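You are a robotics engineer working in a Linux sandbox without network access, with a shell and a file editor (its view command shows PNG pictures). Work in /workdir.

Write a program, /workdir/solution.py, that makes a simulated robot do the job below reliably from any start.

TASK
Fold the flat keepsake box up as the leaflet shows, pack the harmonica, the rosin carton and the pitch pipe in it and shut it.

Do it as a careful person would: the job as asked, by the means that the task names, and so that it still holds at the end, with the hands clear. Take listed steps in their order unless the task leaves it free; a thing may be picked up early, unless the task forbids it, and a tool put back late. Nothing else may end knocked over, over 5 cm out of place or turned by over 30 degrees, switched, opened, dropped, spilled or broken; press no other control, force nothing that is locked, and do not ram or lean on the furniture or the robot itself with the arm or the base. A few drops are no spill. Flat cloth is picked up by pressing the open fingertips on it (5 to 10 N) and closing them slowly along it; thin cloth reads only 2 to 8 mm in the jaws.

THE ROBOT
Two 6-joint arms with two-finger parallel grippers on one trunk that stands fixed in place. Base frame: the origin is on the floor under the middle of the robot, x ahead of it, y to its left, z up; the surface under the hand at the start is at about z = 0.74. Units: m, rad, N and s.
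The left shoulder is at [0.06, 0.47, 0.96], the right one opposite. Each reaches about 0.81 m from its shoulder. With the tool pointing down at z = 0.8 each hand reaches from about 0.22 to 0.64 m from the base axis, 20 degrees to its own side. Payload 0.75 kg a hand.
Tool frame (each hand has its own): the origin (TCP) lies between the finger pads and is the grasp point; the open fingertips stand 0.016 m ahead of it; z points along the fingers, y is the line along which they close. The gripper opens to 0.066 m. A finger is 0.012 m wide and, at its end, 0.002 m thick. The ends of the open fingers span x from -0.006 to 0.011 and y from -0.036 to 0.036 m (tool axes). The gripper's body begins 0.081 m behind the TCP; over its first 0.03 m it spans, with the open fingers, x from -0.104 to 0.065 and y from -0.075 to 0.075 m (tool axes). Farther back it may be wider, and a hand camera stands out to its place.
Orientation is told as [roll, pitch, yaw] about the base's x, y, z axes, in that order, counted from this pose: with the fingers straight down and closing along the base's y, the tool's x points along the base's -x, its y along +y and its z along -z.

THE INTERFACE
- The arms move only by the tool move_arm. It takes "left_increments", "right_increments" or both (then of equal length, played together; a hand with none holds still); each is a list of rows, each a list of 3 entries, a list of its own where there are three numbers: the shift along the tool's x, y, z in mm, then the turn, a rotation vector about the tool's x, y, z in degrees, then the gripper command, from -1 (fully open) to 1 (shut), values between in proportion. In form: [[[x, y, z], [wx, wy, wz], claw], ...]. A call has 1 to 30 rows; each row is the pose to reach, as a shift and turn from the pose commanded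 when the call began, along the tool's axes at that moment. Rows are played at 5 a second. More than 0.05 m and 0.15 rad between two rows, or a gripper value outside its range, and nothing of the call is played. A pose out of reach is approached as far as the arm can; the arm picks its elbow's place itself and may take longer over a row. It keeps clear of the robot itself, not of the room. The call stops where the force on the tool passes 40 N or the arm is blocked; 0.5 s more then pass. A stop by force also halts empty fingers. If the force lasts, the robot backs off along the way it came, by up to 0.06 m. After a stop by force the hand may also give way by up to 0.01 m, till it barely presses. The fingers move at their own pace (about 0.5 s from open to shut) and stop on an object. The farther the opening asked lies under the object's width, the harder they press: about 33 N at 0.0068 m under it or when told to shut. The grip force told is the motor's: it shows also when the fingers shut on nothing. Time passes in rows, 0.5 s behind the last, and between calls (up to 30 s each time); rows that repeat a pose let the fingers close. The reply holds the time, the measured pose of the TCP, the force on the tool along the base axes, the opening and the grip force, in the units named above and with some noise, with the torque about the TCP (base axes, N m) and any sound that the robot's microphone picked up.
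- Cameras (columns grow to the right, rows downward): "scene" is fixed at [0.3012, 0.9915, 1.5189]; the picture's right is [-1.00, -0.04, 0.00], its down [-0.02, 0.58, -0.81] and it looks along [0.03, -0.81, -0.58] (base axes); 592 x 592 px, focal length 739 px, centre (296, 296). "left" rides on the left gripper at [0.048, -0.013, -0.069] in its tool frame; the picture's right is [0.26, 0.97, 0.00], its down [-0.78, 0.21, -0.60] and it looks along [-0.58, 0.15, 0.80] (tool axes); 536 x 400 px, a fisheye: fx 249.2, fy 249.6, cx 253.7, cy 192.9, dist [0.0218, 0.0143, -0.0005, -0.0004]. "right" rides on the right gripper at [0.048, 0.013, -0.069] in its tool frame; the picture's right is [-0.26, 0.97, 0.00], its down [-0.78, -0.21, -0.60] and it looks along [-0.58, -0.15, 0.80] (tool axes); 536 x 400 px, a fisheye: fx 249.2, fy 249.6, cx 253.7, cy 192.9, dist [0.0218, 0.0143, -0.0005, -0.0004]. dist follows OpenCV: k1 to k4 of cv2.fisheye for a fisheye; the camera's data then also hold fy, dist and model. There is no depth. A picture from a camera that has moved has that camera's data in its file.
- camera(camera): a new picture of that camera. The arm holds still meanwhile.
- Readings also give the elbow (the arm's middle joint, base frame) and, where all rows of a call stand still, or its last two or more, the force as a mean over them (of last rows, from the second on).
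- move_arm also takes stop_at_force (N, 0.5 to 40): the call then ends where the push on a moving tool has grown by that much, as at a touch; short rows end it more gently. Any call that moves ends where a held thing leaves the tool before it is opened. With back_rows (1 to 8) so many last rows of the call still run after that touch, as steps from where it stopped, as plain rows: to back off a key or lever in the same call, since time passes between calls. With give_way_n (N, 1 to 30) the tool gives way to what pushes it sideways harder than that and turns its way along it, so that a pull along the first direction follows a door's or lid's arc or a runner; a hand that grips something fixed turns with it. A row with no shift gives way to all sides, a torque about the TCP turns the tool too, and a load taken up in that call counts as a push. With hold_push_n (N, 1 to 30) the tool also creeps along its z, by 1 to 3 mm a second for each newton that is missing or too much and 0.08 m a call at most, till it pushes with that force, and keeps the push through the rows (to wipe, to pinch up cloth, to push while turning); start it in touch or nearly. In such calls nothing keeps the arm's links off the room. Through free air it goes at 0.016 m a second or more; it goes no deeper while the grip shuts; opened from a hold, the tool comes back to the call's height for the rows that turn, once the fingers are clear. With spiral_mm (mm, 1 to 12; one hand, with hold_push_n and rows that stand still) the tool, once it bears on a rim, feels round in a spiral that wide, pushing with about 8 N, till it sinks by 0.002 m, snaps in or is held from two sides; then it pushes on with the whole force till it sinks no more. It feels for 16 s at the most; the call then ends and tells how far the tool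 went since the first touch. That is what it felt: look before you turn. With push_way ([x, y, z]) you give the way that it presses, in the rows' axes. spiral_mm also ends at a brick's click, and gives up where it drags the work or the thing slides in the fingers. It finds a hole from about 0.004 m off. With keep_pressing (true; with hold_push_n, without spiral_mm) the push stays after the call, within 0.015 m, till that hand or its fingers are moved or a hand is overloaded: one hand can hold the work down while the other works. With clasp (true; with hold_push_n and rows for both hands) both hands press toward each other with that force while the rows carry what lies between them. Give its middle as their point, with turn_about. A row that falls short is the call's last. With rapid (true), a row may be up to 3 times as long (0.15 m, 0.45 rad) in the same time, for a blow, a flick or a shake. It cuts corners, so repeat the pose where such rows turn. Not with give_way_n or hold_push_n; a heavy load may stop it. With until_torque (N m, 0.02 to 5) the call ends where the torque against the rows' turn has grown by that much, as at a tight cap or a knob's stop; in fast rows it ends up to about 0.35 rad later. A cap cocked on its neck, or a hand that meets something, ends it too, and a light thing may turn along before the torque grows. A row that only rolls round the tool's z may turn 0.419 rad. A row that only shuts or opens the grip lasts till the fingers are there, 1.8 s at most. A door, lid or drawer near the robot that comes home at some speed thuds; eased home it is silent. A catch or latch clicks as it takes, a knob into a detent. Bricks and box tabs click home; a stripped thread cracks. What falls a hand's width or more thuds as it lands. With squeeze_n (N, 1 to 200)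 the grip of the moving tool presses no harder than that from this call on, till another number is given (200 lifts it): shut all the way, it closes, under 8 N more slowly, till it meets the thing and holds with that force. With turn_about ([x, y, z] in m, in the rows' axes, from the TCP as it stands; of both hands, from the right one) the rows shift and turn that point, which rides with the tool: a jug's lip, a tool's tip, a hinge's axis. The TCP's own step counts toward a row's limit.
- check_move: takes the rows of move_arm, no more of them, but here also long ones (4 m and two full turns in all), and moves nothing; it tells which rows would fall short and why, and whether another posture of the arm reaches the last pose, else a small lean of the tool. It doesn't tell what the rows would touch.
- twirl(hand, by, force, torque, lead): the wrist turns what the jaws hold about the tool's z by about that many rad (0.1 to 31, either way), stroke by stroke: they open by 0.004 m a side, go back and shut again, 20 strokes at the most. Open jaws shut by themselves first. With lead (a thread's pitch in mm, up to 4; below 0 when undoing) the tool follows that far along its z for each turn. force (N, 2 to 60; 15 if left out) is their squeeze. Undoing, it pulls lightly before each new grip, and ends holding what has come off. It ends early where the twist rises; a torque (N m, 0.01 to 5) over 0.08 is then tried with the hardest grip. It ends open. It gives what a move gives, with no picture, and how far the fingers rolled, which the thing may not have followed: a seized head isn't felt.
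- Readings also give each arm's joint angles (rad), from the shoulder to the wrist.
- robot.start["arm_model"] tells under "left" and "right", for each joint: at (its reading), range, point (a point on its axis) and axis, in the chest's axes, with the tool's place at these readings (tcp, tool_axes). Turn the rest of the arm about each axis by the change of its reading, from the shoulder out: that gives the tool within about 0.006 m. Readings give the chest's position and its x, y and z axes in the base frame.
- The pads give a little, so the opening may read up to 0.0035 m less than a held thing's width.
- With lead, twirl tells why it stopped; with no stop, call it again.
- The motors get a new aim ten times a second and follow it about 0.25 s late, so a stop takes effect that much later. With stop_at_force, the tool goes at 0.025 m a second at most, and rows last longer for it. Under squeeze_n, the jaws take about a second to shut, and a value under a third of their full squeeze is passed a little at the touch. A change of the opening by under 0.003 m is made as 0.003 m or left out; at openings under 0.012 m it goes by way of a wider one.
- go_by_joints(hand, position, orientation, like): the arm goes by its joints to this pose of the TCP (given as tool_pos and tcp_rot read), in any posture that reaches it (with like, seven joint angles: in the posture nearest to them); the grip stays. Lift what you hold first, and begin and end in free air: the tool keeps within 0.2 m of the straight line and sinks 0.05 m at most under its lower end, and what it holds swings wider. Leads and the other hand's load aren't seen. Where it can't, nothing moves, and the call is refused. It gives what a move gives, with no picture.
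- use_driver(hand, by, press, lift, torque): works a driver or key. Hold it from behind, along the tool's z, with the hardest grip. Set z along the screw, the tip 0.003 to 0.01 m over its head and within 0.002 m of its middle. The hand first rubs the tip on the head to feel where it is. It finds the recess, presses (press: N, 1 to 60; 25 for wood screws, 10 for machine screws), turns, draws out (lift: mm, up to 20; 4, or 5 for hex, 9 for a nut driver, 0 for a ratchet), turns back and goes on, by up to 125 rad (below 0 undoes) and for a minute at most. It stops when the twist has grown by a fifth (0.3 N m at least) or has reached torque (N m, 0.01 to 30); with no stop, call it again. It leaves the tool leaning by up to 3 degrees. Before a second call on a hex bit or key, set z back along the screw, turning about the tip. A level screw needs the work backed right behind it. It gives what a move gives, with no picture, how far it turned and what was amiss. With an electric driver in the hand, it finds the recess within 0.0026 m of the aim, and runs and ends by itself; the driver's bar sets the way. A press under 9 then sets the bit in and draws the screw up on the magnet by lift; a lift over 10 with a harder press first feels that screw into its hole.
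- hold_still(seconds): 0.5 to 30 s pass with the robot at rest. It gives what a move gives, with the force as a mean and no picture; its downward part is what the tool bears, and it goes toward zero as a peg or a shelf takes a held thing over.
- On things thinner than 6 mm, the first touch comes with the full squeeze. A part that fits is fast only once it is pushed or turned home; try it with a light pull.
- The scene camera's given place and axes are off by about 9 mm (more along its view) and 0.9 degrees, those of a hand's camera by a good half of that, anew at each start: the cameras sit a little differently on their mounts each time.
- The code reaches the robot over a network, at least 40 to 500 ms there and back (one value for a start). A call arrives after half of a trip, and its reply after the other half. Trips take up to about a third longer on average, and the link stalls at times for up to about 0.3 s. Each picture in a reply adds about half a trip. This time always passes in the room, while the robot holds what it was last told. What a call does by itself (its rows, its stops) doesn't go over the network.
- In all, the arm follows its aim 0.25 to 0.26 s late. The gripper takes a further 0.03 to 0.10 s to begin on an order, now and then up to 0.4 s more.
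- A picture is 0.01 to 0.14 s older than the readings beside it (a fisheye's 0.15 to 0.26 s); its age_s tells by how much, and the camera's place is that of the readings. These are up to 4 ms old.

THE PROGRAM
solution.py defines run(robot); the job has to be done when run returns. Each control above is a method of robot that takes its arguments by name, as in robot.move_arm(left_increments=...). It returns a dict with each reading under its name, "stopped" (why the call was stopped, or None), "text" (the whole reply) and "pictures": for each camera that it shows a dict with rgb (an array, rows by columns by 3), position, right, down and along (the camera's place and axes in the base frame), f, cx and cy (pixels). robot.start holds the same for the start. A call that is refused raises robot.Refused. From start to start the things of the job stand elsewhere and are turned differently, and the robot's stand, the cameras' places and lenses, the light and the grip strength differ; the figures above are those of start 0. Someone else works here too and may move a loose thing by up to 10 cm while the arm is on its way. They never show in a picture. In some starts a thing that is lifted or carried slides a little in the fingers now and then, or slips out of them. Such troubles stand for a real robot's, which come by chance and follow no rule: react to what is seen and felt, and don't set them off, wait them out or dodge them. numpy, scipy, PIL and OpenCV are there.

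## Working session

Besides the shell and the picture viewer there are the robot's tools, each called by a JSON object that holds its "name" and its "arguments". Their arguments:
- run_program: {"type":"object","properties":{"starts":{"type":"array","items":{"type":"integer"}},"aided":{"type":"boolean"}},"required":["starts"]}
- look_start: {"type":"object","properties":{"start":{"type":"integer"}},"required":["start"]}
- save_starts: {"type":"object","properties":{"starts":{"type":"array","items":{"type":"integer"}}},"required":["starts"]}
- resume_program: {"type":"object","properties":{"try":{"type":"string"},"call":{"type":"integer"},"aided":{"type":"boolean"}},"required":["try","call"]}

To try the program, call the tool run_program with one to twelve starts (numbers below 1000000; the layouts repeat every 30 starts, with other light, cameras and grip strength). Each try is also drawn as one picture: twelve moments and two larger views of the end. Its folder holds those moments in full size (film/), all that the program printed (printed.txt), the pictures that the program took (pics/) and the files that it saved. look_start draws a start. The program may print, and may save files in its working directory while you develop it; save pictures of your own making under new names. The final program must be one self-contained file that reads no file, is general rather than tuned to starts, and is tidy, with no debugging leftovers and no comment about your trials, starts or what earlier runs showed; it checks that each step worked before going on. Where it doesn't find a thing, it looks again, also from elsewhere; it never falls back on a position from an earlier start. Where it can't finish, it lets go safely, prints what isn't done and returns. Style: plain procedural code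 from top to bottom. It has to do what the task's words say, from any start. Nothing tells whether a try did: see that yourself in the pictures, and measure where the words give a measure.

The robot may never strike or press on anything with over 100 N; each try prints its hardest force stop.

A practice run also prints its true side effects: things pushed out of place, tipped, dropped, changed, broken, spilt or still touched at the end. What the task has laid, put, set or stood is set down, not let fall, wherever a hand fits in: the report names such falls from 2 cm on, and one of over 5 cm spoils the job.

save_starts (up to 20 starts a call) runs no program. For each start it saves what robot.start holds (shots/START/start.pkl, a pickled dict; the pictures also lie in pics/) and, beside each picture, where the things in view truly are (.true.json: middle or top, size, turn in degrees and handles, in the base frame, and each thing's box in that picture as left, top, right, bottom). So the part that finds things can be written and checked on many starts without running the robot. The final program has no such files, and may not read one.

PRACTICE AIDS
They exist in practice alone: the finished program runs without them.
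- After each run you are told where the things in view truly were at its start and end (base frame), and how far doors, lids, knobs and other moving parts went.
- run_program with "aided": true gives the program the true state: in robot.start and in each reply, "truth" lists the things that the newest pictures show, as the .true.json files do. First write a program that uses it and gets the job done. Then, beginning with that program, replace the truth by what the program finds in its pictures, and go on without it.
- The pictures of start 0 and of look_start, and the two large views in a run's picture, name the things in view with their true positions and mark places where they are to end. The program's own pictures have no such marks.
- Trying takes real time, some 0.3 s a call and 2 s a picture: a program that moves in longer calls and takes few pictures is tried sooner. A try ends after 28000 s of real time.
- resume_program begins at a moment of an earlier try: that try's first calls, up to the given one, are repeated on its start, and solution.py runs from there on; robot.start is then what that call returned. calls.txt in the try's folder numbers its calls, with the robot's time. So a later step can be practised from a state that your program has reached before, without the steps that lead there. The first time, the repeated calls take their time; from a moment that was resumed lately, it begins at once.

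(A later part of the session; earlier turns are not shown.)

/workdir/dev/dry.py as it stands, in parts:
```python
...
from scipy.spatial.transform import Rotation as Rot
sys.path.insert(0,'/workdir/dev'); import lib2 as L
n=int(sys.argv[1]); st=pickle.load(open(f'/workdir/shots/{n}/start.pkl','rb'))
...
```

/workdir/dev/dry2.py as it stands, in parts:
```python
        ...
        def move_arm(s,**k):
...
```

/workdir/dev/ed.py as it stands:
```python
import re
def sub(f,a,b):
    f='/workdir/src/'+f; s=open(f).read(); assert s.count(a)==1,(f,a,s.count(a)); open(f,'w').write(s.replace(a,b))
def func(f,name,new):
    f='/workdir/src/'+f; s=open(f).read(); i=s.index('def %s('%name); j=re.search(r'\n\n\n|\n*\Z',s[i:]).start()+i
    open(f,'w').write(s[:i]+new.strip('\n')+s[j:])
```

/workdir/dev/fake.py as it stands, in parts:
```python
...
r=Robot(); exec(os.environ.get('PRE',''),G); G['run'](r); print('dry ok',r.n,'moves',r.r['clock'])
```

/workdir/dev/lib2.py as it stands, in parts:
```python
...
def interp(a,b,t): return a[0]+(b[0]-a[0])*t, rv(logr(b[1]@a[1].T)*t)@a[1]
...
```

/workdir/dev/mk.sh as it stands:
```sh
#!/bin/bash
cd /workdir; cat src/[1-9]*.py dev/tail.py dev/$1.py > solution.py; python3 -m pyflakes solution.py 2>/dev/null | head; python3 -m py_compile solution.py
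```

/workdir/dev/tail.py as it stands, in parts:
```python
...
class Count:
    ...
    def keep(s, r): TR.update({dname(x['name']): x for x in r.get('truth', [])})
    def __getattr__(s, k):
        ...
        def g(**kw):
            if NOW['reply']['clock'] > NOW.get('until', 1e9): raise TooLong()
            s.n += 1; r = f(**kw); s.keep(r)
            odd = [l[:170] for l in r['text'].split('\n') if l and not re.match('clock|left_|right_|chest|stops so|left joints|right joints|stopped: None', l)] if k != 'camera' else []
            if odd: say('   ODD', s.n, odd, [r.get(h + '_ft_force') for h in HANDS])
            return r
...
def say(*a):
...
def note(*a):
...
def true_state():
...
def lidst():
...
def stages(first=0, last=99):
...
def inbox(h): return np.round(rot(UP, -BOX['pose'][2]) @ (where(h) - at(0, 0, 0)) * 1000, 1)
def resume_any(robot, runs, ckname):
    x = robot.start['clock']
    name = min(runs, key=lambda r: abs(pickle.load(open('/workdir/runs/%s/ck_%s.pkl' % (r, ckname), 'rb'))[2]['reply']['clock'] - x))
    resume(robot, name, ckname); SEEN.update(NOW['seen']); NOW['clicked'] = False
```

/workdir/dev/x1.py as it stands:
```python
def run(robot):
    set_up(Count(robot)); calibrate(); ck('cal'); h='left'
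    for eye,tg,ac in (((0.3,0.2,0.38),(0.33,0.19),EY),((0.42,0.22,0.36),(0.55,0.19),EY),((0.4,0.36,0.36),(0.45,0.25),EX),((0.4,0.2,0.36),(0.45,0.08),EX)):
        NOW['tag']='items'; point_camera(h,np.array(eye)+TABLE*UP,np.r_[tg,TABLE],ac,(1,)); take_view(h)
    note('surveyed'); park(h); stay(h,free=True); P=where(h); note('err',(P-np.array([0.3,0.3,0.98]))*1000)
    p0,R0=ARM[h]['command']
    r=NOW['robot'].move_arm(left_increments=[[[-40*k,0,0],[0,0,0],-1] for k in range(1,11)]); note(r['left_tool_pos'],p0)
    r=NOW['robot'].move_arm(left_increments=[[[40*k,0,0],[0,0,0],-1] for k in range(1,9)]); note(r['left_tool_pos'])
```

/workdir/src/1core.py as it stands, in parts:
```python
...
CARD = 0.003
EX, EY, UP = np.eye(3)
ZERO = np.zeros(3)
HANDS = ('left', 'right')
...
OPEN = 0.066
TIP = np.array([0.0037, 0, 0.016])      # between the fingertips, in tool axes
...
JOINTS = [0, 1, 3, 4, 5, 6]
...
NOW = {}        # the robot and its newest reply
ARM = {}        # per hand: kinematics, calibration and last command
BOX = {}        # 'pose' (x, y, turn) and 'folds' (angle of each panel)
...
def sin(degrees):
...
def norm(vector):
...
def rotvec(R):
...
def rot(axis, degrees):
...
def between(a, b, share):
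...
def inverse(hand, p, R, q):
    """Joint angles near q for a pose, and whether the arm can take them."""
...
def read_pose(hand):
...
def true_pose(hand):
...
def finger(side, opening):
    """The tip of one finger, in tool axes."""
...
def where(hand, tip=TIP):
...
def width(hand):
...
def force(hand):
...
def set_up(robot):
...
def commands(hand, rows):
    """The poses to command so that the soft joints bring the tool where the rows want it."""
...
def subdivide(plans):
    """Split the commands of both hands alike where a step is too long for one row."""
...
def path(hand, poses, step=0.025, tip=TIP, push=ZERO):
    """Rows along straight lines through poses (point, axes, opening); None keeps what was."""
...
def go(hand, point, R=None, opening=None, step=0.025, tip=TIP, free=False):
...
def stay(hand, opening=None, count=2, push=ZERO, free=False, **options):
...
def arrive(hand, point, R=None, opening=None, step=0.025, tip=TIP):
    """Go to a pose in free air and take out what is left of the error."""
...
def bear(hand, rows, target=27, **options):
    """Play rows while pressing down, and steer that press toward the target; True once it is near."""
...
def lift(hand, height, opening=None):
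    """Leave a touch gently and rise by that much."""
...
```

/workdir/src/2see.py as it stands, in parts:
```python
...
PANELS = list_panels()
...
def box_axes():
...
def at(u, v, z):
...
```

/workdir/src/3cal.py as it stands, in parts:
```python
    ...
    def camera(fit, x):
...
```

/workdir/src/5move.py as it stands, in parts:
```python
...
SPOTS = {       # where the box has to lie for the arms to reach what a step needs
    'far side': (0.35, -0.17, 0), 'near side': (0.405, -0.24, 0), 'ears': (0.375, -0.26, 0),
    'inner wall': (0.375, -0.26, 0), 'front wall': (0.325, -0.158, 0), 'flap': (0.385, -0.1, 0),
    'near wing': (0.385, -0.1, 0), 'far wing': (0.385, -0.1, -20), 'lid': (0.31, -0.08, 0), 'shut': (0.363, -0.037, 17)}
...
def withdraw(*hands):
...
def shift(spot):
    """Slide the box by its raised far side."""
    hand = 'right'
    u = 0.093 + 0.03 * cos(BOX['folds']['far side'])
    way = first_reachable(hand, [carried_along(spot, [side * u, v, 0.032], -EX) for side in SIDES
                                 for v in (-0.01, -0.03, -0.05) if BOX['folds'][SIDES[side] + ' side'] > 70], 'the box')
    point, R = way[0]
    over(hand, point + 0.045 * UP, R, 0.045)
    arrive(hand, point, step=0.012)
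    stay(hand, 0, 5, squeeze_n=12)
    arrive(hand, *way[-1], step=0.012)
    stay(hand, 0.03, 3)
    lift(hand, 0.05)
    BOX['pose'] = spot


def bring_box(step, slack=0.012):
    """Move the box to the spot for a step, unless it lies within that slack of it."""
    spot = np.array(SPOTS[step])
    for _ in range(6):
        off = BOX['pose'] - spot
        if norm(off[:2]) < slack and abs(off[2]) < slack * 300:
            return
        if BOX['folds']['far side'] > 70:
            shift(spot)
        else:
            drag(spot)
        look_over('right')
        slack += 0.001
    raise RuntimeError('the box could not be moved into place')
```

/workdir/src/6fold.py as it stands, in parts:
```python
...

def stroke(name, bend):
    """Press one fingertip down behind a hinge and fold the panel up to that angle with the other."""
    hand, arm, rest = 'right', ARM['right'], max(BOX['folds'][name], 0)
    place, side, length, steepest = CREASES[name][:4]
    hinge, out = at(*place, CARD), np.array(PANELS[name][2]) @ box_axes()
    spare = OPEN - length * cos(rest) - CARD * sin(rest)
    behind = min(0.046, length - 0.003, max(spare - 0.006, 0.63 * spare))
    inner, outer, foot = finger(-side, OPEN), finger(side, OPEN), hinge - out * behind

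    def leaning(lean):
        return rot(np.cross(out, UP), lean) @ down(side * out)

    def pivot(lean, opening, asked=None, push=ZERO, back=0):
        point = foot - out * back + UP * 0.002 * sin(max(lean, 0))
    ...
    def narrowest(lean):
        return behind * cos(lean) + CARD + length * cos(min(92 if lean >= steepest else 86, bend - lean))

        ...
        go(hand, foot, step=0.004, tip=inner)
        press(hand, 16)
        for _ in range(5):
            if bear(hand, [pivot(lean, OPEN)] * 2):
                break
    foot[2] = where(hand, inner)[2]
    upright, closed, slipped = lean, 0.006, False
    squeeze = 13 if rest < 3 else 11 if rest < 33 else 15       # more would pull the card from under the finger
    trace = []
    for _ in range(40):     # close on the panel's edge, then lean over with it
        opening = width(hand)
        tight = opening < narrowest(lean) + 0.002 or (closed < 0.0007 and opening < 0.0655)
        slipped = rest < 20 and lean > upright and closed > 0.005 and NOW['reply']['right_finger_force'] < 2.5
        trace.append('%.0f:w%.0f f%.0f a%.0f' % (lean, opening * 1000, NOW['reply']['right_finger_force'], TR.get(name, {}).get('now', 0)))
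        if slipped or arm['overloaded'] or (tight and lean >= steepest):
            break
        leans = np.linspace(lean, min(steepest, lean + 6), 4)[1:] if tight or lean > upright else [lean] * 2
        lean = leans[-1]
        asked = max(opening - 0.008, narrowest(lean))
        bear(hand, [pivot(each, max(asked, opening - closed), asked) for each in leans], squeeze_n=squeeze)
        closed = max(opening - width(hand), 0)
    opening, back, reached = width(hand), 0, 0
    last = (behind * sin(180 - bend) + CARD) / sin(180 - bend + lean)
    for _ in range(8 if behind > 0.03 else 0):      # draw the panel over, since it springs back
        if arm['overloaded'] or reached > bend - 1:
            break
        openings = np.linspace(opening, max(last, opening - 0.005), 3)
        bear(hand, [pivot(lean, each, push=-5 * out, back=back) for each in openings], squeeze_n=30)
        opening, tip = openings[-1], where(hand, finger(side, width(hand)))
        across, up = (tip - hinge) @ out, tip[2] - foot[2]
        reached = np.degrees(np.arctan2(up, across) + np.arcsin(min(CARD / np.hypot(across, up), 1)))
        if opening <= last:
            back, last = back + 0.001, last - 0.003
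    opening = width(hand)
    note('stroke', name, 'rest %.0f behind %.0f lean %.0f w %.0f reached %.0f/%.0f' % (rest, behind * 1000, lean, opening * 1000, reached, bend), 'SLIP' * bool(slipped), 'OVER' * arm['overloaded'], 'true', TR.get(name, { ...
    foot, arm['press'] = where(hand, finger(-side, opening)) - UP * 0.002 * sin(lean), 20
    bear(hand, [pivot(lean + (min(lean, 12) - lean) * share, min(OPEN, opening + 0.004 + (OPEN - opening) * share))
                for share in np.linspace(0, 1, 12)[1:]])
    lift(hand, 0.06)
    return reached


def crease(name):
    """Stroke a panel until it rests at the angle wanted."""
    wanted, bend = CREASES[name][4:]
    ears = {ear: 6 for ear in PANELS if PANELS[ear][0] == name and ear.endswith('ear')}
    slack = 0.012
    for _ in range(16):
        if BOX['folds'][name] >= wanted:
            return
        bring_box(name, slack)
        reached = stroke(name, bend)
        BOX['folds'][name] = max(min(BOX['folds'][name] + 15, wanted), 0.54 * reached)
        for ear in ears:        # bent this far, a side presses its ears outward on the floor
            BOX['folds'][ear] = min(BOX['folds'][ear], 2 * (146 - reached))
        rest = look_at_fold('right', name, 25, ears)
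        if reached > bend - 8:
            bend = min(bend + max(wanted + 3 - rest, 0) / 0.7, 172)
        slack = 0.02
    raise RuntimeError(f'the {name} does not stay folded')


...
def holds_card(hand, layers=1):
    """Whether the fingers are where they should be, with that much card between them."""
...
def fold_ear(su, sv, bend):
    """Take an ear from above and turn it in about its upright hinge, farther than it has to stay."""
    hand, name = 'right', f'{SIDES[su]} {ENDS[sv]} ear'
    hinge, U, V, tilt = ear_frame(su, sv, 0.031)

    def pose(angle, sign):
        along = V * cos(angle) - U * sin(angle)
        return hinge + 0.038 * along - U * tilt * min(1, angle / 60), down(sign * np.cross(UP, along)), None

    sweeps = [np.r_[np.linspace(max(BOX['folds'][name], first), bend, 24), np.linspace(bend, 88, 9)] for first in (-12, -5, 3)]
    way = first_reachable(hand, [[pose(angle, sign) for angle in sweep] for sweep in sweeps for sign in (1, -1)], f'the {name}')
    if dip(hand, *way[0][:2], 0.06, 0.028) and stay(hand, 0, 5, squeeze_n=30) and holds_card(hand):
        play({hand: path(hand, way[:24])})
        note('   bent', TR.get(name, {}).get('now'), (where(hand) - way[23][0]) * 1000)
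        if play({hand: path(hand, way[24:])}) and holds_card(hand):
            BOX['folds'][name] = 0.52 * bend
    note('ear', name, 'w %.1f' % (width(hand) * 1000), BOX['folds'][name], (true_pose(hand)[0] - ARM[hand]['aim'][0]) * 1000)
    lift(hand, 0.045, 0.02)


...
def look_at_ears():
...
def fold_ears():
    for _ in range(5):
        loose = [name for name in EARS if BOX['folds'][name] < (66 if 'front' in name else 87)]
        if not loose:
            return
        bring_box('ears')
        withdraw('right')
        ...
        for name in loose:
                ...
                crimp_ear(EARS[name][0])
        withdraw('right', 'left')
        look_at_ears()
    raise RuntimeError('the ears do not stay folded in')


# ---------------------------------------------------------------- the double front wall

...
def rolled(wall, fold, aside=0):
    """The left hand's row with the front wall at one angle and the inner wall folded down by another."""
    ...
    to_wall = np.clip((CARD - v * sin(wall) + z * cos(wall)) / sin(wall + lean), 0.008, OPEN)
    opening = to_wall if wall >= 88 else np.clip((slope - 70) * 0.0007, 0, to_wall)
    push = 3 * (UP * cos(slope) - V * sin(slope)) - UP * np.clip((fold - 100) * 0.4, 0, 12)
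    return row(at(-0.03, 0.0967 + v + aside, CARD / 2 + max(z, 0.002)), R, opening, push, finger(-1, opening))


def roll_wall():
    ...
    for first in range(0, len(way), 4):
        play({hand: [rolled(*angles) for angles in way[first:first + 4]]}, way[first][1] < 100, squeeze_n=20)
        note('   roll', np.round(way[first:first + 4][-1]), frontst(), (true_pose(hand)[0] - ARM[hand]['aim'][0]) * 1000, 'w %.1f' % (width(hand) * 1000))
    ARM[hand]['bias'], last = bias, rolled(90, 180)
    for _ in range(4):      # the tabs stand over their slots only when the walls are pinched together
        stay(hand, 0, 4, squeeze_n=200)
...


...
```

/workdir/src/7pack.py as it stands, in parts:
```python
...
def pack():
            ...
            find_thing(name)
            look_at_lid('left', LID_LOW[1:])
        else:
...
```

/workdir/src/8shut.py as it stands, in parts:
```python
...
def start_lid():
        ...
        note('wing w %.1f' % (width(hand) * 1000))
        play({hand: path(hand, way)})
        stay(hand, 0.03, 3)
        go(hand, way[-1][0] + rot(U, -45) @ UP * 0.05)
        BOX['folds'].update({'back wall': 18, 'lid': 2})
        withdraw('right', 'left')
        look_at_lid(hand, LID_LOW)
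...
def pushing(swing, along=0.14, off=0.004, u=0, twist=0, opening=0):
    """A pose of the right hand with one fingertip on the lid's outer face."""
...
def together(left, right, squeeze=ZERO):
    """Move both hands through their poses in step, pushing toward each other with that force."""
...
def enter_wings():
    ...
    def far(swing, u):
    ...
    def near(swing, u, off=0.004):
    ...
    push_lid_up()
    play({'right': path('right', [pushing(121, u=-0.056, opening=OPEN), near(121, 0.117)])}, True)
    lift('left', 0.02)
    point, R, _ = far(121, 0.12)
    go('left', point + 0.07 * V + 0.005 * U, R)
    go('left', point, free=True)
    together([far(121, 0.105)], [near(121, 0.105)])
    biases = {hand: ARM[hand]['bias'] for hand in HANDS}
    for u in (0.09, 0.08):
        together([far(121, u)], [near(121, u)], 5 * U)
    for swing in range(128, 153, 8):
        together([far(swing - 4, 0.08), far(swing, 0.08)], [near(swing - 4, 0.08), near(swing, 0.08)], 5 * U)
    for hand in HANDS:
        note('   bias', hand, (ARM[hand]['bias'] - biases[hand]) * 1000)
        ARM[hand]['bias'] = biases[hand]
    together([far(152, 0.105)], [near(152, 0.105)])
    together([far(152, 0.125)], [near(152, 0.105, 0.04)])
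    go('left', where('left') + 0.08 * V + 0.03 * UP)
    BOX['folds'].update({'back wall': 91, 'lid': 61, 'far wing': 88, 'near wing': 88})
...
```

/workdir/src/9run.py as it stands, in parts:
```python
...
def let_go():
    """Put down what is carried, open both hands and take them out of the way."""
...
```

```bash
cd /workdir; cp -r src dev/src_bak5; cat > /tmp/e.py <<'EOF'
import sys; sys.path.insert(0,'/workdir/dev')
from ed import *
func('1core.py','play','''
def send(plans, **options):
    """Play the first 30 commands of each plan and note the joint angles that come of it."""
    increments = {}
    for hand, plan in plans.items():
        p0, R0 = ARM[hand]['command']
        increments[hand + '_increments'] = [
            [(R0.T @ (p - p0) * 1000).tolist(), np.degrees(rotvec(R0.T @ R)).tolist(),
             float(np.clip(1 - 2 * state['opening'] / OPEN, -1, 1))] for p, R, state in plan[:30]]
    reply = NOW['reply'] = NOW['robot'].move_arm(**increments, **options)
    for hand in HANDS:
        ARM[hand]['q'] = inverse(hand, *read_pose(hand), np.array(reply[hand + '_joint angles'])[JOINTS])[0]
    NOW['clicked'] |= 'click' in reply['text']
    return reply


def slacken(hand):
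    ARM[hand].update(command=read_pose(hand), wanted=ARM[hand]['q'], aim=true_pose(hand))


def recover(moving):
    """A stop lets both arms go slack; one that was holding the box down takes that up again."""
    for hand in HANDS:
        arm = ARM[hand]
        if hand not in moving and arm['strain'].any() and f'{hand} hand' not in NOW['reply']['stopped']:
            former, arm['command'] = arm['command'], read_pose(hand)
            plan = [between(arm['command'], former, k / 4) + (dict(opening=arm['opening']),) for k in (1, 2, 3, 4)]
            if not send(subdivide({hand: plan}))['stopped']:
                arm['command'], moving = former, list(moving)
                for other in moving:
                    slacken(other)
                return
    for hand in HANDS:
        slacken(hand)


def play(moves, free=False, **options):
    """Play the rows of one or both hands; False if a force stopped them.

    After a move through free air, what is left of the error corrects later commands.
    """
    plans, hindered = {hand: commands(hand, rows) for hand, rows in moves.items()}, 0
    while all(plans.values()):
        plans = subdivide(plans)
        reply = send(plans, **options)
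        short = re.search(r'out of reach.*?row (\\d+)', reply['text'])
        done, hindered = (int(short.group(1)), hindered + 1) if short else (30, hindered)
        for hand, plan in plans.items():
            arm = ARM[hand]
            p, R, state = plan[:done][-1]
            arm.update(state, command=(p, R))
            if f'{hand} hand out of reach' in reply['text']:
                slacken(hand)
                arm['command'] = commands(hand, [arm['aim'] + (0, ZERO, TIP)])[0][:2]
        if reply['stopped']:
            recover(plans)
            if 'held thing' not in reply['stopped'] or any(ARM[hand]['carrying'] for hand in plans):
                return False
            done = max(1, int(re.search(r'row (\\d+)', reply['stopped']).group(1)) - 1)
        if hindered > 12:
            raise RuntimeError('the robot is in its own way')
        plans = {hand: plan[done:] for hand, plan in plans.items()}
    if free:
        for hand in moves:
            arm = ARM[hand]
            arm['bias'] = arm['bias'] + 0.8 * np.where(abs(arm['lag']) > 0.99, arm['wanted'] - arm['q'], 0)
            arm['wanted'] = arm['q']
    return True
''')
func('1core.py','recover','''
def recover(moving, why):
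    """A stop lets both arms go slack; one that was holding the box down takes that up again."""
    for hand in HANDS:
        arm, before = ARM[hand], dict(ARM[hand])
        slacken(hand)
        if hand not in moving and arm['strain'].any() and f'{hand} hand' not in why:
            plan = [between(arm['command'], before['command'], k / 4) + (before,) for k in (1, 2, 3, 4)]
            if send(subdivide({hand: plan}))['stopped']:
                return recover(HANDS, why)
            arm.update(before, q=arm['q'])
''')
sub('1core.py',"recover(plans)","recover(plans, reply['stopped'])")

# shift: lifted and firm
sub('5move.py','''    stay(hand, 0, 5, squeeze_n=12)
    arrive(hand, *way[-1], step=0.012)
    stay(hand, 0.03, 3)
''','''    stay(hand, 0, 5, squeeze_n=24)
    go(hand, point + 0.007 * UP, step=0.004)
    arrive(hand, way[-1][0] + 0.007 * UP, way[-1][1], step=0.012)
    go(hand, way[-1][0] + 0.002 * UP, step=0.004)
    stay(hand, 0.03, 3)
''')
sub('5move.py','"""Slide the box by its raised far side."""','"""Slide the box by a raised side, lifted a little so that the table does not hold it back."""')
sub('5move.py','''            return
        if BOX['folds']['far side'] > 70:''','''            return
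        if where('left')[1] < 0.25:
            withdraw('left')
        if BOX['folds']['far side'] > 70:''')

# stroke
sub('6fold.py','''    foot, arm['press'] = where(hand, finger(-side, opening)) - UP * 0.002 * sin(lean), 20
    bear(hand, [pivot(lean + (min(lean, 12) - lean) * share, min(OPEN, opening + 0.004 + (OPEN - opening) * share))
                for share in np.linspace(0, 1, 12)[1:]])
''','''    for newtons in (14, 9, 5, 2, 0):        # lean back and open; lifted while it leans, the hand would hook the box
        opening, pointing = width(hand), true_pose(hand)[1][:, 2]
        lean = np.degrees(np.arctan2(pointing @ out, -pointing[2]))
        foot = where(hand, finger(-side, opening)) - UP * 0.002 * sin(max(lean, 0))
        if play({hand: [pivot(lean + (min(lean, 12) - lean) * share, min(OPEN, opening + 0.004 + (OPEN - opening) * share),
                              push=-newtons * UP) for share in np.r_[0, np.linspace(0, 1, 12)]]}):
            break
''')
sub('6fold.py','''    hinge, out = at(*place, CARD), np.array(PANELS[name][2]) @ box_axes()
''','''    if name == 'inner wall':        # creased too far, it would fold instead of raising the front wall
        steepest -= rest
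    hinge, out = at(*place, CARD), np.array(PANELS[name][2]) @ box_axes()
''')
sub('6fold.py','''    slack = 0.012
    for _ in range(16):''','''    for _ in range(16):''')
sub('6fold.py',"bring_box(name, slack)","bring_box(name, 0.013)")
sub('6fold.py',"        slack = 0.02\n","")

# ears
sub('6fold.py','''        play({hand: path(hand, way[:24])})
        note('   bent', TR.get(name, {}).get('now'), (where(hand) - way[23][0]) * 1000)
        if play({hand: path(hand, way[24:])}) and holds_card(hand):
            BOX['folds'][name] = 0.52 * bend
''','''        BOX['folds'][name] = 0.52 * bend if play({hand: path(hand, way)}) and holds_card(hand) else 30
''')
sub('6fold.py','''        withdraw('right', 'left')
        look_at_ears()
''','''        withdraw('right', 'left')
        before = BOX['pose'].copy()
        look_at_ears()
        if abs(BOX['pose'][2] - before[2]) > 7:     # the box turned along with an ear
            BOX['folds'].update({name: min(BOX['folds'][name], 60) for name in loose if 'front' in name})
''')

# roll
sub('6fold.py','''    opening = to_wall if wall >= 88 else np.clip((slope - 70) * 0.0007, 0, to_wall)
''','''    opening = np.clip((slope - 70) * 0.0008, 0, min(to_wall + np.interp(slope, [150, 178], [0.009, 0]), OPEN))
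''')
sub('6fold.py','''        play({hand: [rolled(*angles) for angles in way[first:first + 4]]}, way[first][1] < 100, squeeze_n=20)
''','''        early = way[first][1] < 100
        moved = play({hand: [rolled(*angles) for angles in way[first:first + 4]]}, early, squeeze_n=20)
''')
sub('6fold.py','''    ARM[hand]['bias'], last = bias, rolled(90, 180)
''','''        if early and (not moved or true_pose(hand)[0][2] > ARM[hand]['aim'][0][2] + 0.014):
            ARM[hand]['bias'] = bias
            return False
    ARM[hand]['bias'], last = bias, rolled(90, 180)
''')

# lid
sub('8shut.py','''        play({hand: path(hand, way)})
        stay(hand, 0.03, 3)
        go(hand, way[-1][0] + rot(U, -45) @ UP * 0.05)
        BOX['folds'].update({'back wall': 18, 'lid': 2})
''','''        if width(hand) > 0.001:
            play({hand: path(hand, way)})
            BOX['folds'].update({'back wall': 18, 'lid': 2})
        stay(hand, 0.03, 3)
        go(hand, where(hand) + true_pose(hand)[1] @ [0, 0, -0.03] + 0.02 * UP)
''')
sub('8shut.py','''    play({'right': path('right', [pushing(121, u=-0.056, opening=OPEN), near(121, 0.117)])}, True)
    lift('left', 0.02)
''','''    play({'right': path('right', [pushing(121, u=-0.056, opening=OPEN), near(121, 0.117)])}, True)
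    play({'right': path('right', [near(121, 0.08)], 0.008, push=3 * U)})
    note('   near in', lidst())
    lift('left', 0.02)
''')
sub('8shut.py','''    together([far(121, 0.105)], [near(121, 0.105)])
    biases = {hand: ARM[hand]['bias'] for hand in HANDS}
    for u in (0.09, 0.08):
        together([far(121, u)], [near(121, u)], 5 * U)
    for swing in range(128, 153, 8):
        together([far(swing - 4, 0.08), far(swing, 0.08)], [near(swing - 4, 0.08), near(swing, 0.08)], 5 * U)
''','''    go('left', far(121, 0.105)[0], free=True)
    biases = {hand: ARM[hand]['bias'] for hand in HANDS}
    for u in (0.09, 0.08):
        together([far(121, u)], [near(121, 0.08)], 5 * U)
    for swing in range(128, 153, 8):
        together([far(swing - 4, 0.08), far(swing, 0.08)], [near(swing - 4, 0.08), near(swing, 0.08)], 5 * U)
        if any(true_pose(hand)[0][2] > ARM[hand]['aim'][0][2] + 0.012 for hand in HANDS):
            break       # a wing has landed on a side
''')
sub('8shut.py','''    together([far(152, 0.105)], [near(152, 0.105)])
    together([far(152, 0.125)], [near(152, 0.105, 0.04)])
''','''    together([far(swing, 0.105)], [near(swing, 0.105)])
    together([far(swing, 0.125)], [near(swing, 0.105, 0.04)])
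''')
EOF
python3 /tmp/e.py; python3 - <<'EOF'
s=open('/workdir/dev/tail.py').read()
s=s.replace("""            s.n += 1; r = f(**kw); s.keep(r)
""","""            s.n += 1; old = TR.get('flat keepsake box'); r = f(**kw); s.keep(r); new = TR.get('flat keepsake box')
            if old and new:
                d = (np.array(new['centre']) - old['centre']) * 1000; dy = (new['yaw'] - old['yaw'] + 180) % 360 - 180
                chain = [x.name for x in traceback.extract_stack()[:-1] if x.name not in ('<lambda>', 'send', 'play', 'g', 'attempt', 'stages', 'run', '<module>')][-3:]
                if (norm(d) > 6 or abs(dy) > 4) and not {'shift', 'drag'} & set(chain): say('   MOVE', s.n, np.round(d).astype(int), round(dy), '>'.join(chain))
""")
s=s.replace("[r.get(h + '_ft_force') for h in HANDS])","[r.get(h + '_ft_force') for h in HANDS], '>'.join([x.name for x in traceback.extract_stack()[:-1] if x.name not in ('<lambda>', 'send', 'play')][-2:]))")
open('/workdir/dev/tail.py','w').write(s)
EOF
grep -n "strain" src/*.py | cut -c1-150; cat dev/fake.py; cat dev/dry2.py | head -72
```

```text
src/1core.py:194:            offsets=np.zeros(6), base=ZERO, bias=np.zeros(6), lag=np.zeros(6), strain=np.zeros(6),
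src/1core.py:220:        strain = (J[:3].T @ push + J[3:].T @ np.cross(R @ tip, push)) / STIFFNESS
src/1core.py:221:        lag, arm['strain'] = np.clip(lag + (strain - arm['strain']) / 0.002, -1, 1), strain
src/1core.py:224:            strain = strain - (J[2] + np.cross(R @ tip, UP) @ J[3:]) * extra / STIFFNESS
src/1core.py:225:        pose = forward(hand, q + strain + lag * FRICTION + SAG * J[2] + arm['bias'])[:2]
src/1core.py:267:        if hand not in moving and arm['strain'].any() and f'{hand} hand' not in why:
src/1core.py:338:    ARM[hand].update(aim=true_pose(hand), wanted=ARM[hand]['q'], lag=np.zeros(6), strain=np.zeros(6))
"""Kinematic stand-in robot with rendered silhouettes, to catch slips in the code without a try."""
import sys,pickle,json,os,io,contextlib,time,traceback
import numpy as np, cv2
from scipy.spatial.transform import Rotation as Rot
n=int(sys.argv[1]); st=pickle.load(open(f'/workdir/shots/{n}/start.pkl','rb'))
tr={t['name']:t for c in ('scene','left','right') for t in json.load(open(f'/workdir/shots/{n}/pics/000_{c}.true.json'))['things']}
G={}; exec(compile(open('/workdir/solution.py').read(),'/workdir/solution.py','exec'),G)
M={}; exec(compile(open('/workdir/solution.py').read(),'/workdir/solution.py','exec'),M)
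b=tr['flat keepsake box']; W=dict(pose=np.r_[b['centre'][:2],b['yaw']%360-180],folds=dict(M['FLAT']))
class Robot:
    class Refused(Exception): pass
    start=st
    def __init__(s):
        M['set_up'](s); s.r=dict(st); s.cmd={h:M['ARM'][h]['command'] for h in M['HANDS']}; s.q={h:M['ARM'][h]['q'] for h in M['HANDS']}; s.n=0
    def move_arm(s,**k):
        s.r=dict(s.r); s.n+=1; s.r['clock']+=0.5+0.2*max(len(v) for kk,v in k.items() if 'incr' in kk)
        for h in M['HANDS']:
            rows=k.get(h+'_increments')
            if not rows: continue
            p0,R0=s.cmd[h]; prev=s.cmd[h]; assert len(rows)<=30
            for d,w,g in rows:
                cur=(p0+R0@np.array(d)/1000,R0@M['matrix'](np.radians(w)))
                assert np.linalg.norm(cur[0]-prev[0])<0.05 and np.linalg.norm(M['rotvec'](cur[1]@prev[1].T))<0.15 and -1<=g<=1,('row too long',h,cur[0]-prev[0])
                prev=cur; qc=M['inverse'](h,*cur,s.q[h])[0]; qc=qc-M['SAG']*M['forward'](h,qc)[2][2]; s.q[h]=np.clip(s.q[h],qc-M['FRICTION'],qc+M['FRICTION'])
            s.cmd[h]=cur; p,R,_=M['forward'](h,s.q[h]); s.r[h+'_tool_pos']=list(p); s.r[h+'_tcp_rot']=list(Rot.from_matrix(R@M['FINGERS_DOWN']).as_euler('xyz')); s.r[h+'_joint angles']=list(np.insert(s.q[h],2,0)); s.r[h+"_grip_width"]=(1-g)*0.033; s.r[h+"_finger_force"]=10
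        return s.r
    def camera(s,camera):
        h=camera; M['ARM'][h]['q']=s.q[h]; M['NOW']['reply']=s.r; v=M['_make_view'](h,st['pictures'][h]); m=M['silhouette'](v,W['pose'],W['folds'])[0][...,None]
        return dict(text='',pictures={h:dict(st['pictures'][h],rgb=np.uint8(m*[220,170,110]+(1-m)*[95,65,52]))})
os.makedirs('/tmp/dry',exist_ok=True); os.chdir('/tmp/dry'); G['make_view']=G['_make_view']; G['fit_mount']=lambda *a:1; G['W']=W
r=Robot(); exec(os.environ.get('PRE',''),G); G['run'](r); print('dry ok',r.n,'moves',r.r['clock'])
"""Kinematic dry run of all steps with scripted sight: reach and clearance from the leaflet."""
import sys,pickle,json,os,traceback
import numpy as np, cv2
from scipy.spatial.transform import Rotation as Rot
code=compile(open('/workdir/solution.py').read(),'/workdir/solution.py','exec'); os.makedirs('/tmp/dry',exist_ok=True); os.chdir('/tmp/dry')
def one(n,seed,first,last,noise):
    rng=np.random.default_rng(seed); st=pickle.load(open(f'/workdir/shots/{n}/start.pkl','rb'))
    tr={t['name']:t for c in ('scene','left','right') for t in json.load(open(f'/workdir/shots/{n}/pics/000_{c}.true.json'))['things']}
    G={}; exec(code,G); M={}; exec(code,M); lf=tr.get('box leaflet',dict(centre=[2,2],yaw=90,size=[0.42,0.193,0.265])); near={}
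    RL=M['rot'](M['UP'],lf['yaw']); cl=np.r_[lf['centre'][:2],0.74]; sz=np.array(lf['size']); ax=int(np.argmin(sz[:2]))
    body=np.array([(x,y,z) for x,s,z in ((0.028,0.075,-0.1),(-0.028,0.075,-0.1),(-0.104,0.024,-0.1),(0.065,0.03,-0.07),(0,0.036,0.016),(0.03,0.066,-0.04),(-0.025,0.066,-0.05),(0,0.03,-0.25)) for y in (s,-s)])
    class Robot:
        class Refused(Exception): pass
        start=st
        def __init__(s):
            M['set_up'](s); s.r=dict(st); s.cmd={h:M['ARM'][h]['command'] for h in M['HANDS']}; s.q={h:M['ARM'][h]['q'] for h in M['HANDS']}; s.n=0; s.pts={}
        def move_arm(s,**k):
            s.r=dict(s.r); s.n+=1; s.r['clock']+=0.5+0.2*max(len(v) for kk,v in k.items() if 'incr' in kk)
            for h in M['HANDS']:
                rows=k.get(h+'_increments')
                if not rows: continue
                p0,R0=s.cmd[h]; prev=s.cmd[h]; assert len(rows)<=30
                for d,w,g in rows:
                    cur=(p0+R0@np.array(d)/1000,R0@M['matrix'](np.radians(w)))
                    assert np.linalg.norm(cur[0]-prev[0])<0.05 and np.linalg.norm(M['rotvec'](cur[1]@prev[1].T))<0.15 and -1<=g<=1,('row too long',h,cur[0]-prev[0])
                    prev=cur; P=cur[0]+body@cur[1].T; L=(P-cl)@RL; L=abs(L); hz=P[:,2]-0.74
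                    gap=np.maximum.reduce([L[:,1-ax]-sz[1-ax]/2,L[:,ax]-sz[ax]/2*(1-hz/sz[2]),hz-sz[2]]).min(); tag=G['NOW'].get('tag','')+':'+'>'.join([f.name for f in traceback.extract_stack(limit=12) if 'solution' in f.filename and f.name not in ('g','play','stages','<lambda>','go','travel','stay','bear')][-3:]) if (d,w,g)==tuple(rows[0]) else tag
                    if gap<0.012: near[tag,h,'leaflet']=min(near.get((tag,h,'leaflet'),1),gap)
                    s.pts[h]=P
                    if len(s.pts)==2 and len([x for x in k if 'incr' in x])==1:
                        gap=np.linalg.norm(s.pts['left'][:,None]-s.pts['right'][None],axis=2).min()
                        if gap<0.05: near[tag,h,'hand']=min(near.get((tag,h,'hand'),1),gap)
                    if P[:,0].min()<0.17: near[tag,h,'trunk']=min(near.get((tag,h,'trunk'),1),P[:,0].min())
                    r=np.linalg.norm(cur[0]-0.2*cur[1][:,2]-M['ARM'][h]['shoulder'])
                    if r>0.6: near[tag,h,'reach']=max(near.get((tag,h,'reach'),0),r)
                    qc=M['inverse'](h,*cur,s.q[h])[0]; qc=qc-M['SAG']*M['forward'](h,qc)[2][2]; s.q[h]=np.clip(s.q[h],qc-M['FRICTION'],qc+M['FRICTION'])
                s.cmd[h]=cur; a=G['ARM'][h]; qq=s.q[h] if not a['strain'].any() else s.q[h]-a['strain']; p,R,_=M['forward'](h,qq)
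                s.r[h+'_tool_pos']=list(p); s.r[h+'_tcp_rot']=list(Rot.from_matrix(R@M['FINGERS_DOWN']).as_euler('xyz')); s.r[h+'_joint angles']=list(np.insert(qq,2,0)); s.r[h+"_grip_width"]=max((1-g)*0.033,0.002); s.r[h+'_ft_force']=[0,0,a.get('press',0)]
            return s.r
    b=tr['flat keepsake box']; BOX=G['BOX']; TH={k:[np.r_[tr[k]['centre'][:2],0.74],M['rot'](M['UP'],tr[k]['yaw'])[:,0]] for k in G['THINGS']}; cnt={}
    def cal(): BOX.update(pose=np.r_[b['centre'][:2],b['yaw']%360-180],folds=dict(M['FLAT'])); G['park']('right'); G['park']('left')
    def read_box(views,guess,doubts,turn):
        f=dict(guess); pose=BOX['pose'].copy()
        for k,d in doubts.items():
            if d==25 and k in G['CREASES']: f[k]=min(f[k]+20,G['CREASES'][k][4]+3)
        tag=G['NOW']['tag']; cover=0
        if tag=='front' and 'front wall' in doubts: cover=-abs(f['front wall']-(90 if G['NOW'].get('seats',0)>seed%2 else 52))
        if tag in ('stand','pack') and 'lid' in doubts: cover=-abs(f['back wall']-BOX['folds']['back wall'])
        if tag=='shut' and 'lid' in doubts: cover=-abs(f['lid']-(BOX['folds']['lid'] if G['NOW'].get('enters',0)>seed%2 else 30))
        if not doubts: a=rng.uniform(0,7); pose=pose+noise*np.r_[np.cos(a)*0.0115,np.sin(a)*0.0115,rng.choice([-3.5,3.5])]
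        return dict(pose=pose,folds=f,share=1,cover=cover,error=np.zeros(3),doubts={})
    G.update(take_view=lambda h: G['stay'](h),read_box=read_box,noted=lambda *a:0,note=lambda *a:0,ck=lambda *a:0,holds=lambda n:True,holds_card=lambda *a:True,say=lambda *a: print(*[l[:150] for l in a[0].split('\n') if 'File' in l and 'line' in l][1:]))
    def match(views,name,low,high,cell):
        if name in G['SEEN']: TH[name]=G['SEEN'][name]
        return (0.9,*TH[name])
    G['match_thing']=match; rw=G['roll_wall']; G['roll_wall']=lambda: rw() or True
    def counted(k,f):
        def g(): G['NOW'][k]=G['NOW'].get(k,0)+1; f()
        return g
    G['seat_tabs']=counted('seats',G['seat_tabs']); G['enter_wings']=counted('enters',G['enter_wings']); G['TRIES']=2
    rk=G['draw_nearer']; G['draw_nearer']=lambda n: (print(' rake',n,G['NOW']['tag']),rk(n))
    S=G['STAGES']; E=lambda n,f:(n,(n,f,lambda:0)); S[0]=E('calibrate',cal)
    if first>1: S[1]=E('room',lambda: (G['SEEN'].update(TH)))
    if last=='shut':
        def jump(): BOX.update(pose=np.array(G['SPOTS']['shut']),folds=dict({k:90 for k in M['FLAT']},**{'back wall':18,'lid':2,'far wing':58,'near wing':58}))
        S[1:]=[E('jump',jump),E('stand',G['stand_lid']),E('shut',G['shut'])]
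    if last=='items':
        def jump(): BOX.update(pose=np.array(G['SPOTS']['shut']),folds=dict({k:90 for k in M['FLAT']},**{'back wall':37,'lid':8}))
        S[2:]=[E('jump',jump),E('pack',G['pack'])]
    exec(os.environ.get('PRE',''),G); r=Robot(); G['set_up'](r); G['stages'](); print(n,seed,r.n,'moves %.0f s'%r.r['clock'],{' '.join(map(str,k)):round(float(v),3) for k,v in near.items()},flush=True)
for a in sys.argv[2:]:
    one(int(a)%30,int(a),2 if sys.argv[1]=='box' else 0,sys.argv[1],float(os.environ.get('NOISE',1)))
```

```bash
cd /workdir; cat > /tmp/e.py <<'EOF'
import sys; sys.path.insert(0,'/workdir/dev')
from ed import *
func('1core.py','recover','''
def recover(moving, why):
    """A stop lets both arms go slack; one that was holding the box down takes that up again."""
    holding = {hand: dict(ARM[hand]) for hand in HANDS
               if hand not in moving and ARM[hand]['strain'].any() and f'{hand} hand' not in why}
    for hand in HANDS:
        slacken(hand)
    for hand, before in holding.items():
        plan = [between(ARM[hand]['command'], before['command'], k / 4) + (before,) for k in (1, 2, 3, 4)]
        if send(subdivide({hand: plan}))['stopped']:
            recover(HANDS, why)
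        else:
            ARM[hand].update(before, q=ARM[hand]['q'])
''')
EOF
python3 /tmp/e.py; cat > dev/x7.py <<'EOF'
import glob
_s = open('/workdir/src/6fold.py').read(); _s = _s[_s.index('def stroke('):_s.index('def crease(')]
_s = _s.replace("    trace = []\n", "    trace = []; squeeze, inward = NOW['exp']; steepest = 15\n")
_s = _s.replace("pivot(each, max(asked, opening - closed), asked)", "pivot(each, max(asked, opening - closed), asked, -inward * out * (opening < 0.0635 or lean > upright))")
_s = _s.replace("min(steepest, lean + 6)", "min(steepest + 1, lean + 6)").replace("(tight and lean >= steepest)", "lean >= steepest")
_s = _s.replace("'rest %.0f behind", "NOW['exp'], np.round(force(hand)), 'rest %.0f behind")
exec(_s)
def run(robot):
    if robot.start['clock'] > 1000:
        G = {}; exec(''.join(open(f).read() for f in sorted(glob.glob('/workdir/dev/src_bak5/[1-9]*.py'))) + open('/workdir/dev/tail.py').read(), G)
        G['resume_any'](robot, ('075_start37',), 'fwing')
        for name in ('pin', 'lift', 'park', 'arrive'):
            def wrap(f, name=name):
                def g(*a, **k):
                    r = f(*a, **k); G['note'](name, a[0], G['inbox'](a[0]), G['force'](a[0]), G['TR']['flat keepsake box']['centre'])
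                    if name != 'arrive': G['snap']('%d_%s_%s' % (G['NOW']['robot'].n, name, a[0])); G['snap']('%d_%s_%s_L' % (G['NOW']['robot'].n, name, a[0]), 'left')
                    return r
                return g
            G[name] = wrap(G[name])
        G['look_at_lid'] = lambda *a: 1 / 0
        G['stages'](9, 10); return
    robot = Count(robot); set_up(robot)
    L = lambda z: robot.move_arm(left_increments=[[[0, 0, z * k / 2], [0, 0, 0], -1] for k in (1, 2, 2, 2)])
    if robot.start['left_tool_pos'][0] > 0:
        for k in range(3):
            L(-50); r = L(50); say('left after', k, r['left_tool_pos'])
            if k == 1: r = robot.move_arm(right_increments=[[[0, 0, -5 * j], [0, 0, 0], -1] for j in range(1, 8)] + [[[0, 20, -35], [0, 0, 0], -1], [[0, -20, -35], [0, 0, 0], -1]], stop_at_force=0.5); say(r['stopped'])
        robot.start = robot.camera(camera='right'); robot.start = dict(robot.r.start, **{k: v for k, v in robot.start.items() if k != 'pictures'}); robot.start['pictures'] = dict(left=robot.camera(camera='left')['pictures']['left'], right=robot.camera(camera='right')['pictures']['right'])
        set_up(robot)
    stages(0, 2)
    for name in ('far side', 'near wing', 'far wing'):
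        NOW['until'] = 1e9
        try:
            bring_box(name, 0.013); off = BOX['pose'] - true_state()[0]
            for exp in ((13, 0), (15, 5), (13, 5), (17, 8), (13, 0), (15, 5)):
                if np.hypot(*(BOX['pose'] - SPOTS[name])[:2]) > 0.016: bring_box(name, 0.013)
                NOW['exp'] = exp; stroke(name, 160); BOX['pose'] = true_state()[0] + off
                if TR[name]['now'] > 4: break
            BOX['folds'][name] = TR[name]['now']
        except Exception: say(traceback.format_exc()); let_go()
EOF
dev/mk.sh x2; timeout 500 python3 dev/dry2.py all 0 7 2>&1 | cut -c1-400; dev/mk.sh x7
```

```text
DONE 
0 0 916 moves 1603 s {'ears:dip>over>send right hand': 0.024, 'ears:dip>arrive>send right hand': 0.037, 'ears:fold_ear>dip>send right hand': 0.021, 'ears:fold_ears>fold_ear>send right hand': 0.016, 'ears:fold_ear>lift>send right hand': 0.032, 'front:close_front>roll_wall>send left hand': 0.026, 'front:roll_wall>relax>send left hand': 0.023, 'front:close_front>lift>send right hand': 0.034, 'front:s
 rake harmonica pack
 rake rosin carton pack
DONE 
7 7 1058 moves 1898 s {'far:crease>stroke>send right trunk': 0.166, 'ears:dip>over>send right hand': 0.025, 'ears:dip>arrive>send right hand': 0.032, 'ears:fold_ear>dip>send right hand': 0.021, 'ears:fold_ears>fold_ear>send right hand': 0.016, 'ears:fold_ear>lift>send right hand': 0.033, 'front:close_front>roll_wall>send left hand': 0.025, 'front:roll_wall>relax>send left hand': 0.023, 'front:clos
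```

```bash
cd /workdir; python3 - <<'EOF'
s=open('dev/x7.py').read()
s=s.replace("if robot.start['left_tool_pos'][0] > 0:","if abs(robot.start['left_tool_pos'][0] - 0.3193) + abs(robot.start['left_tool_pos'][1] - 0.1513) < 0.0008:")
i=s.index("        robot.start = robot.camera"); j=s.index("    stages(0, 2)")
s=s[:i]+"        return\n"+s[j:]
open('dev/x7.py','w').write(s)
EOF
dev/mk.sh x7
```

```text
(no output)
```

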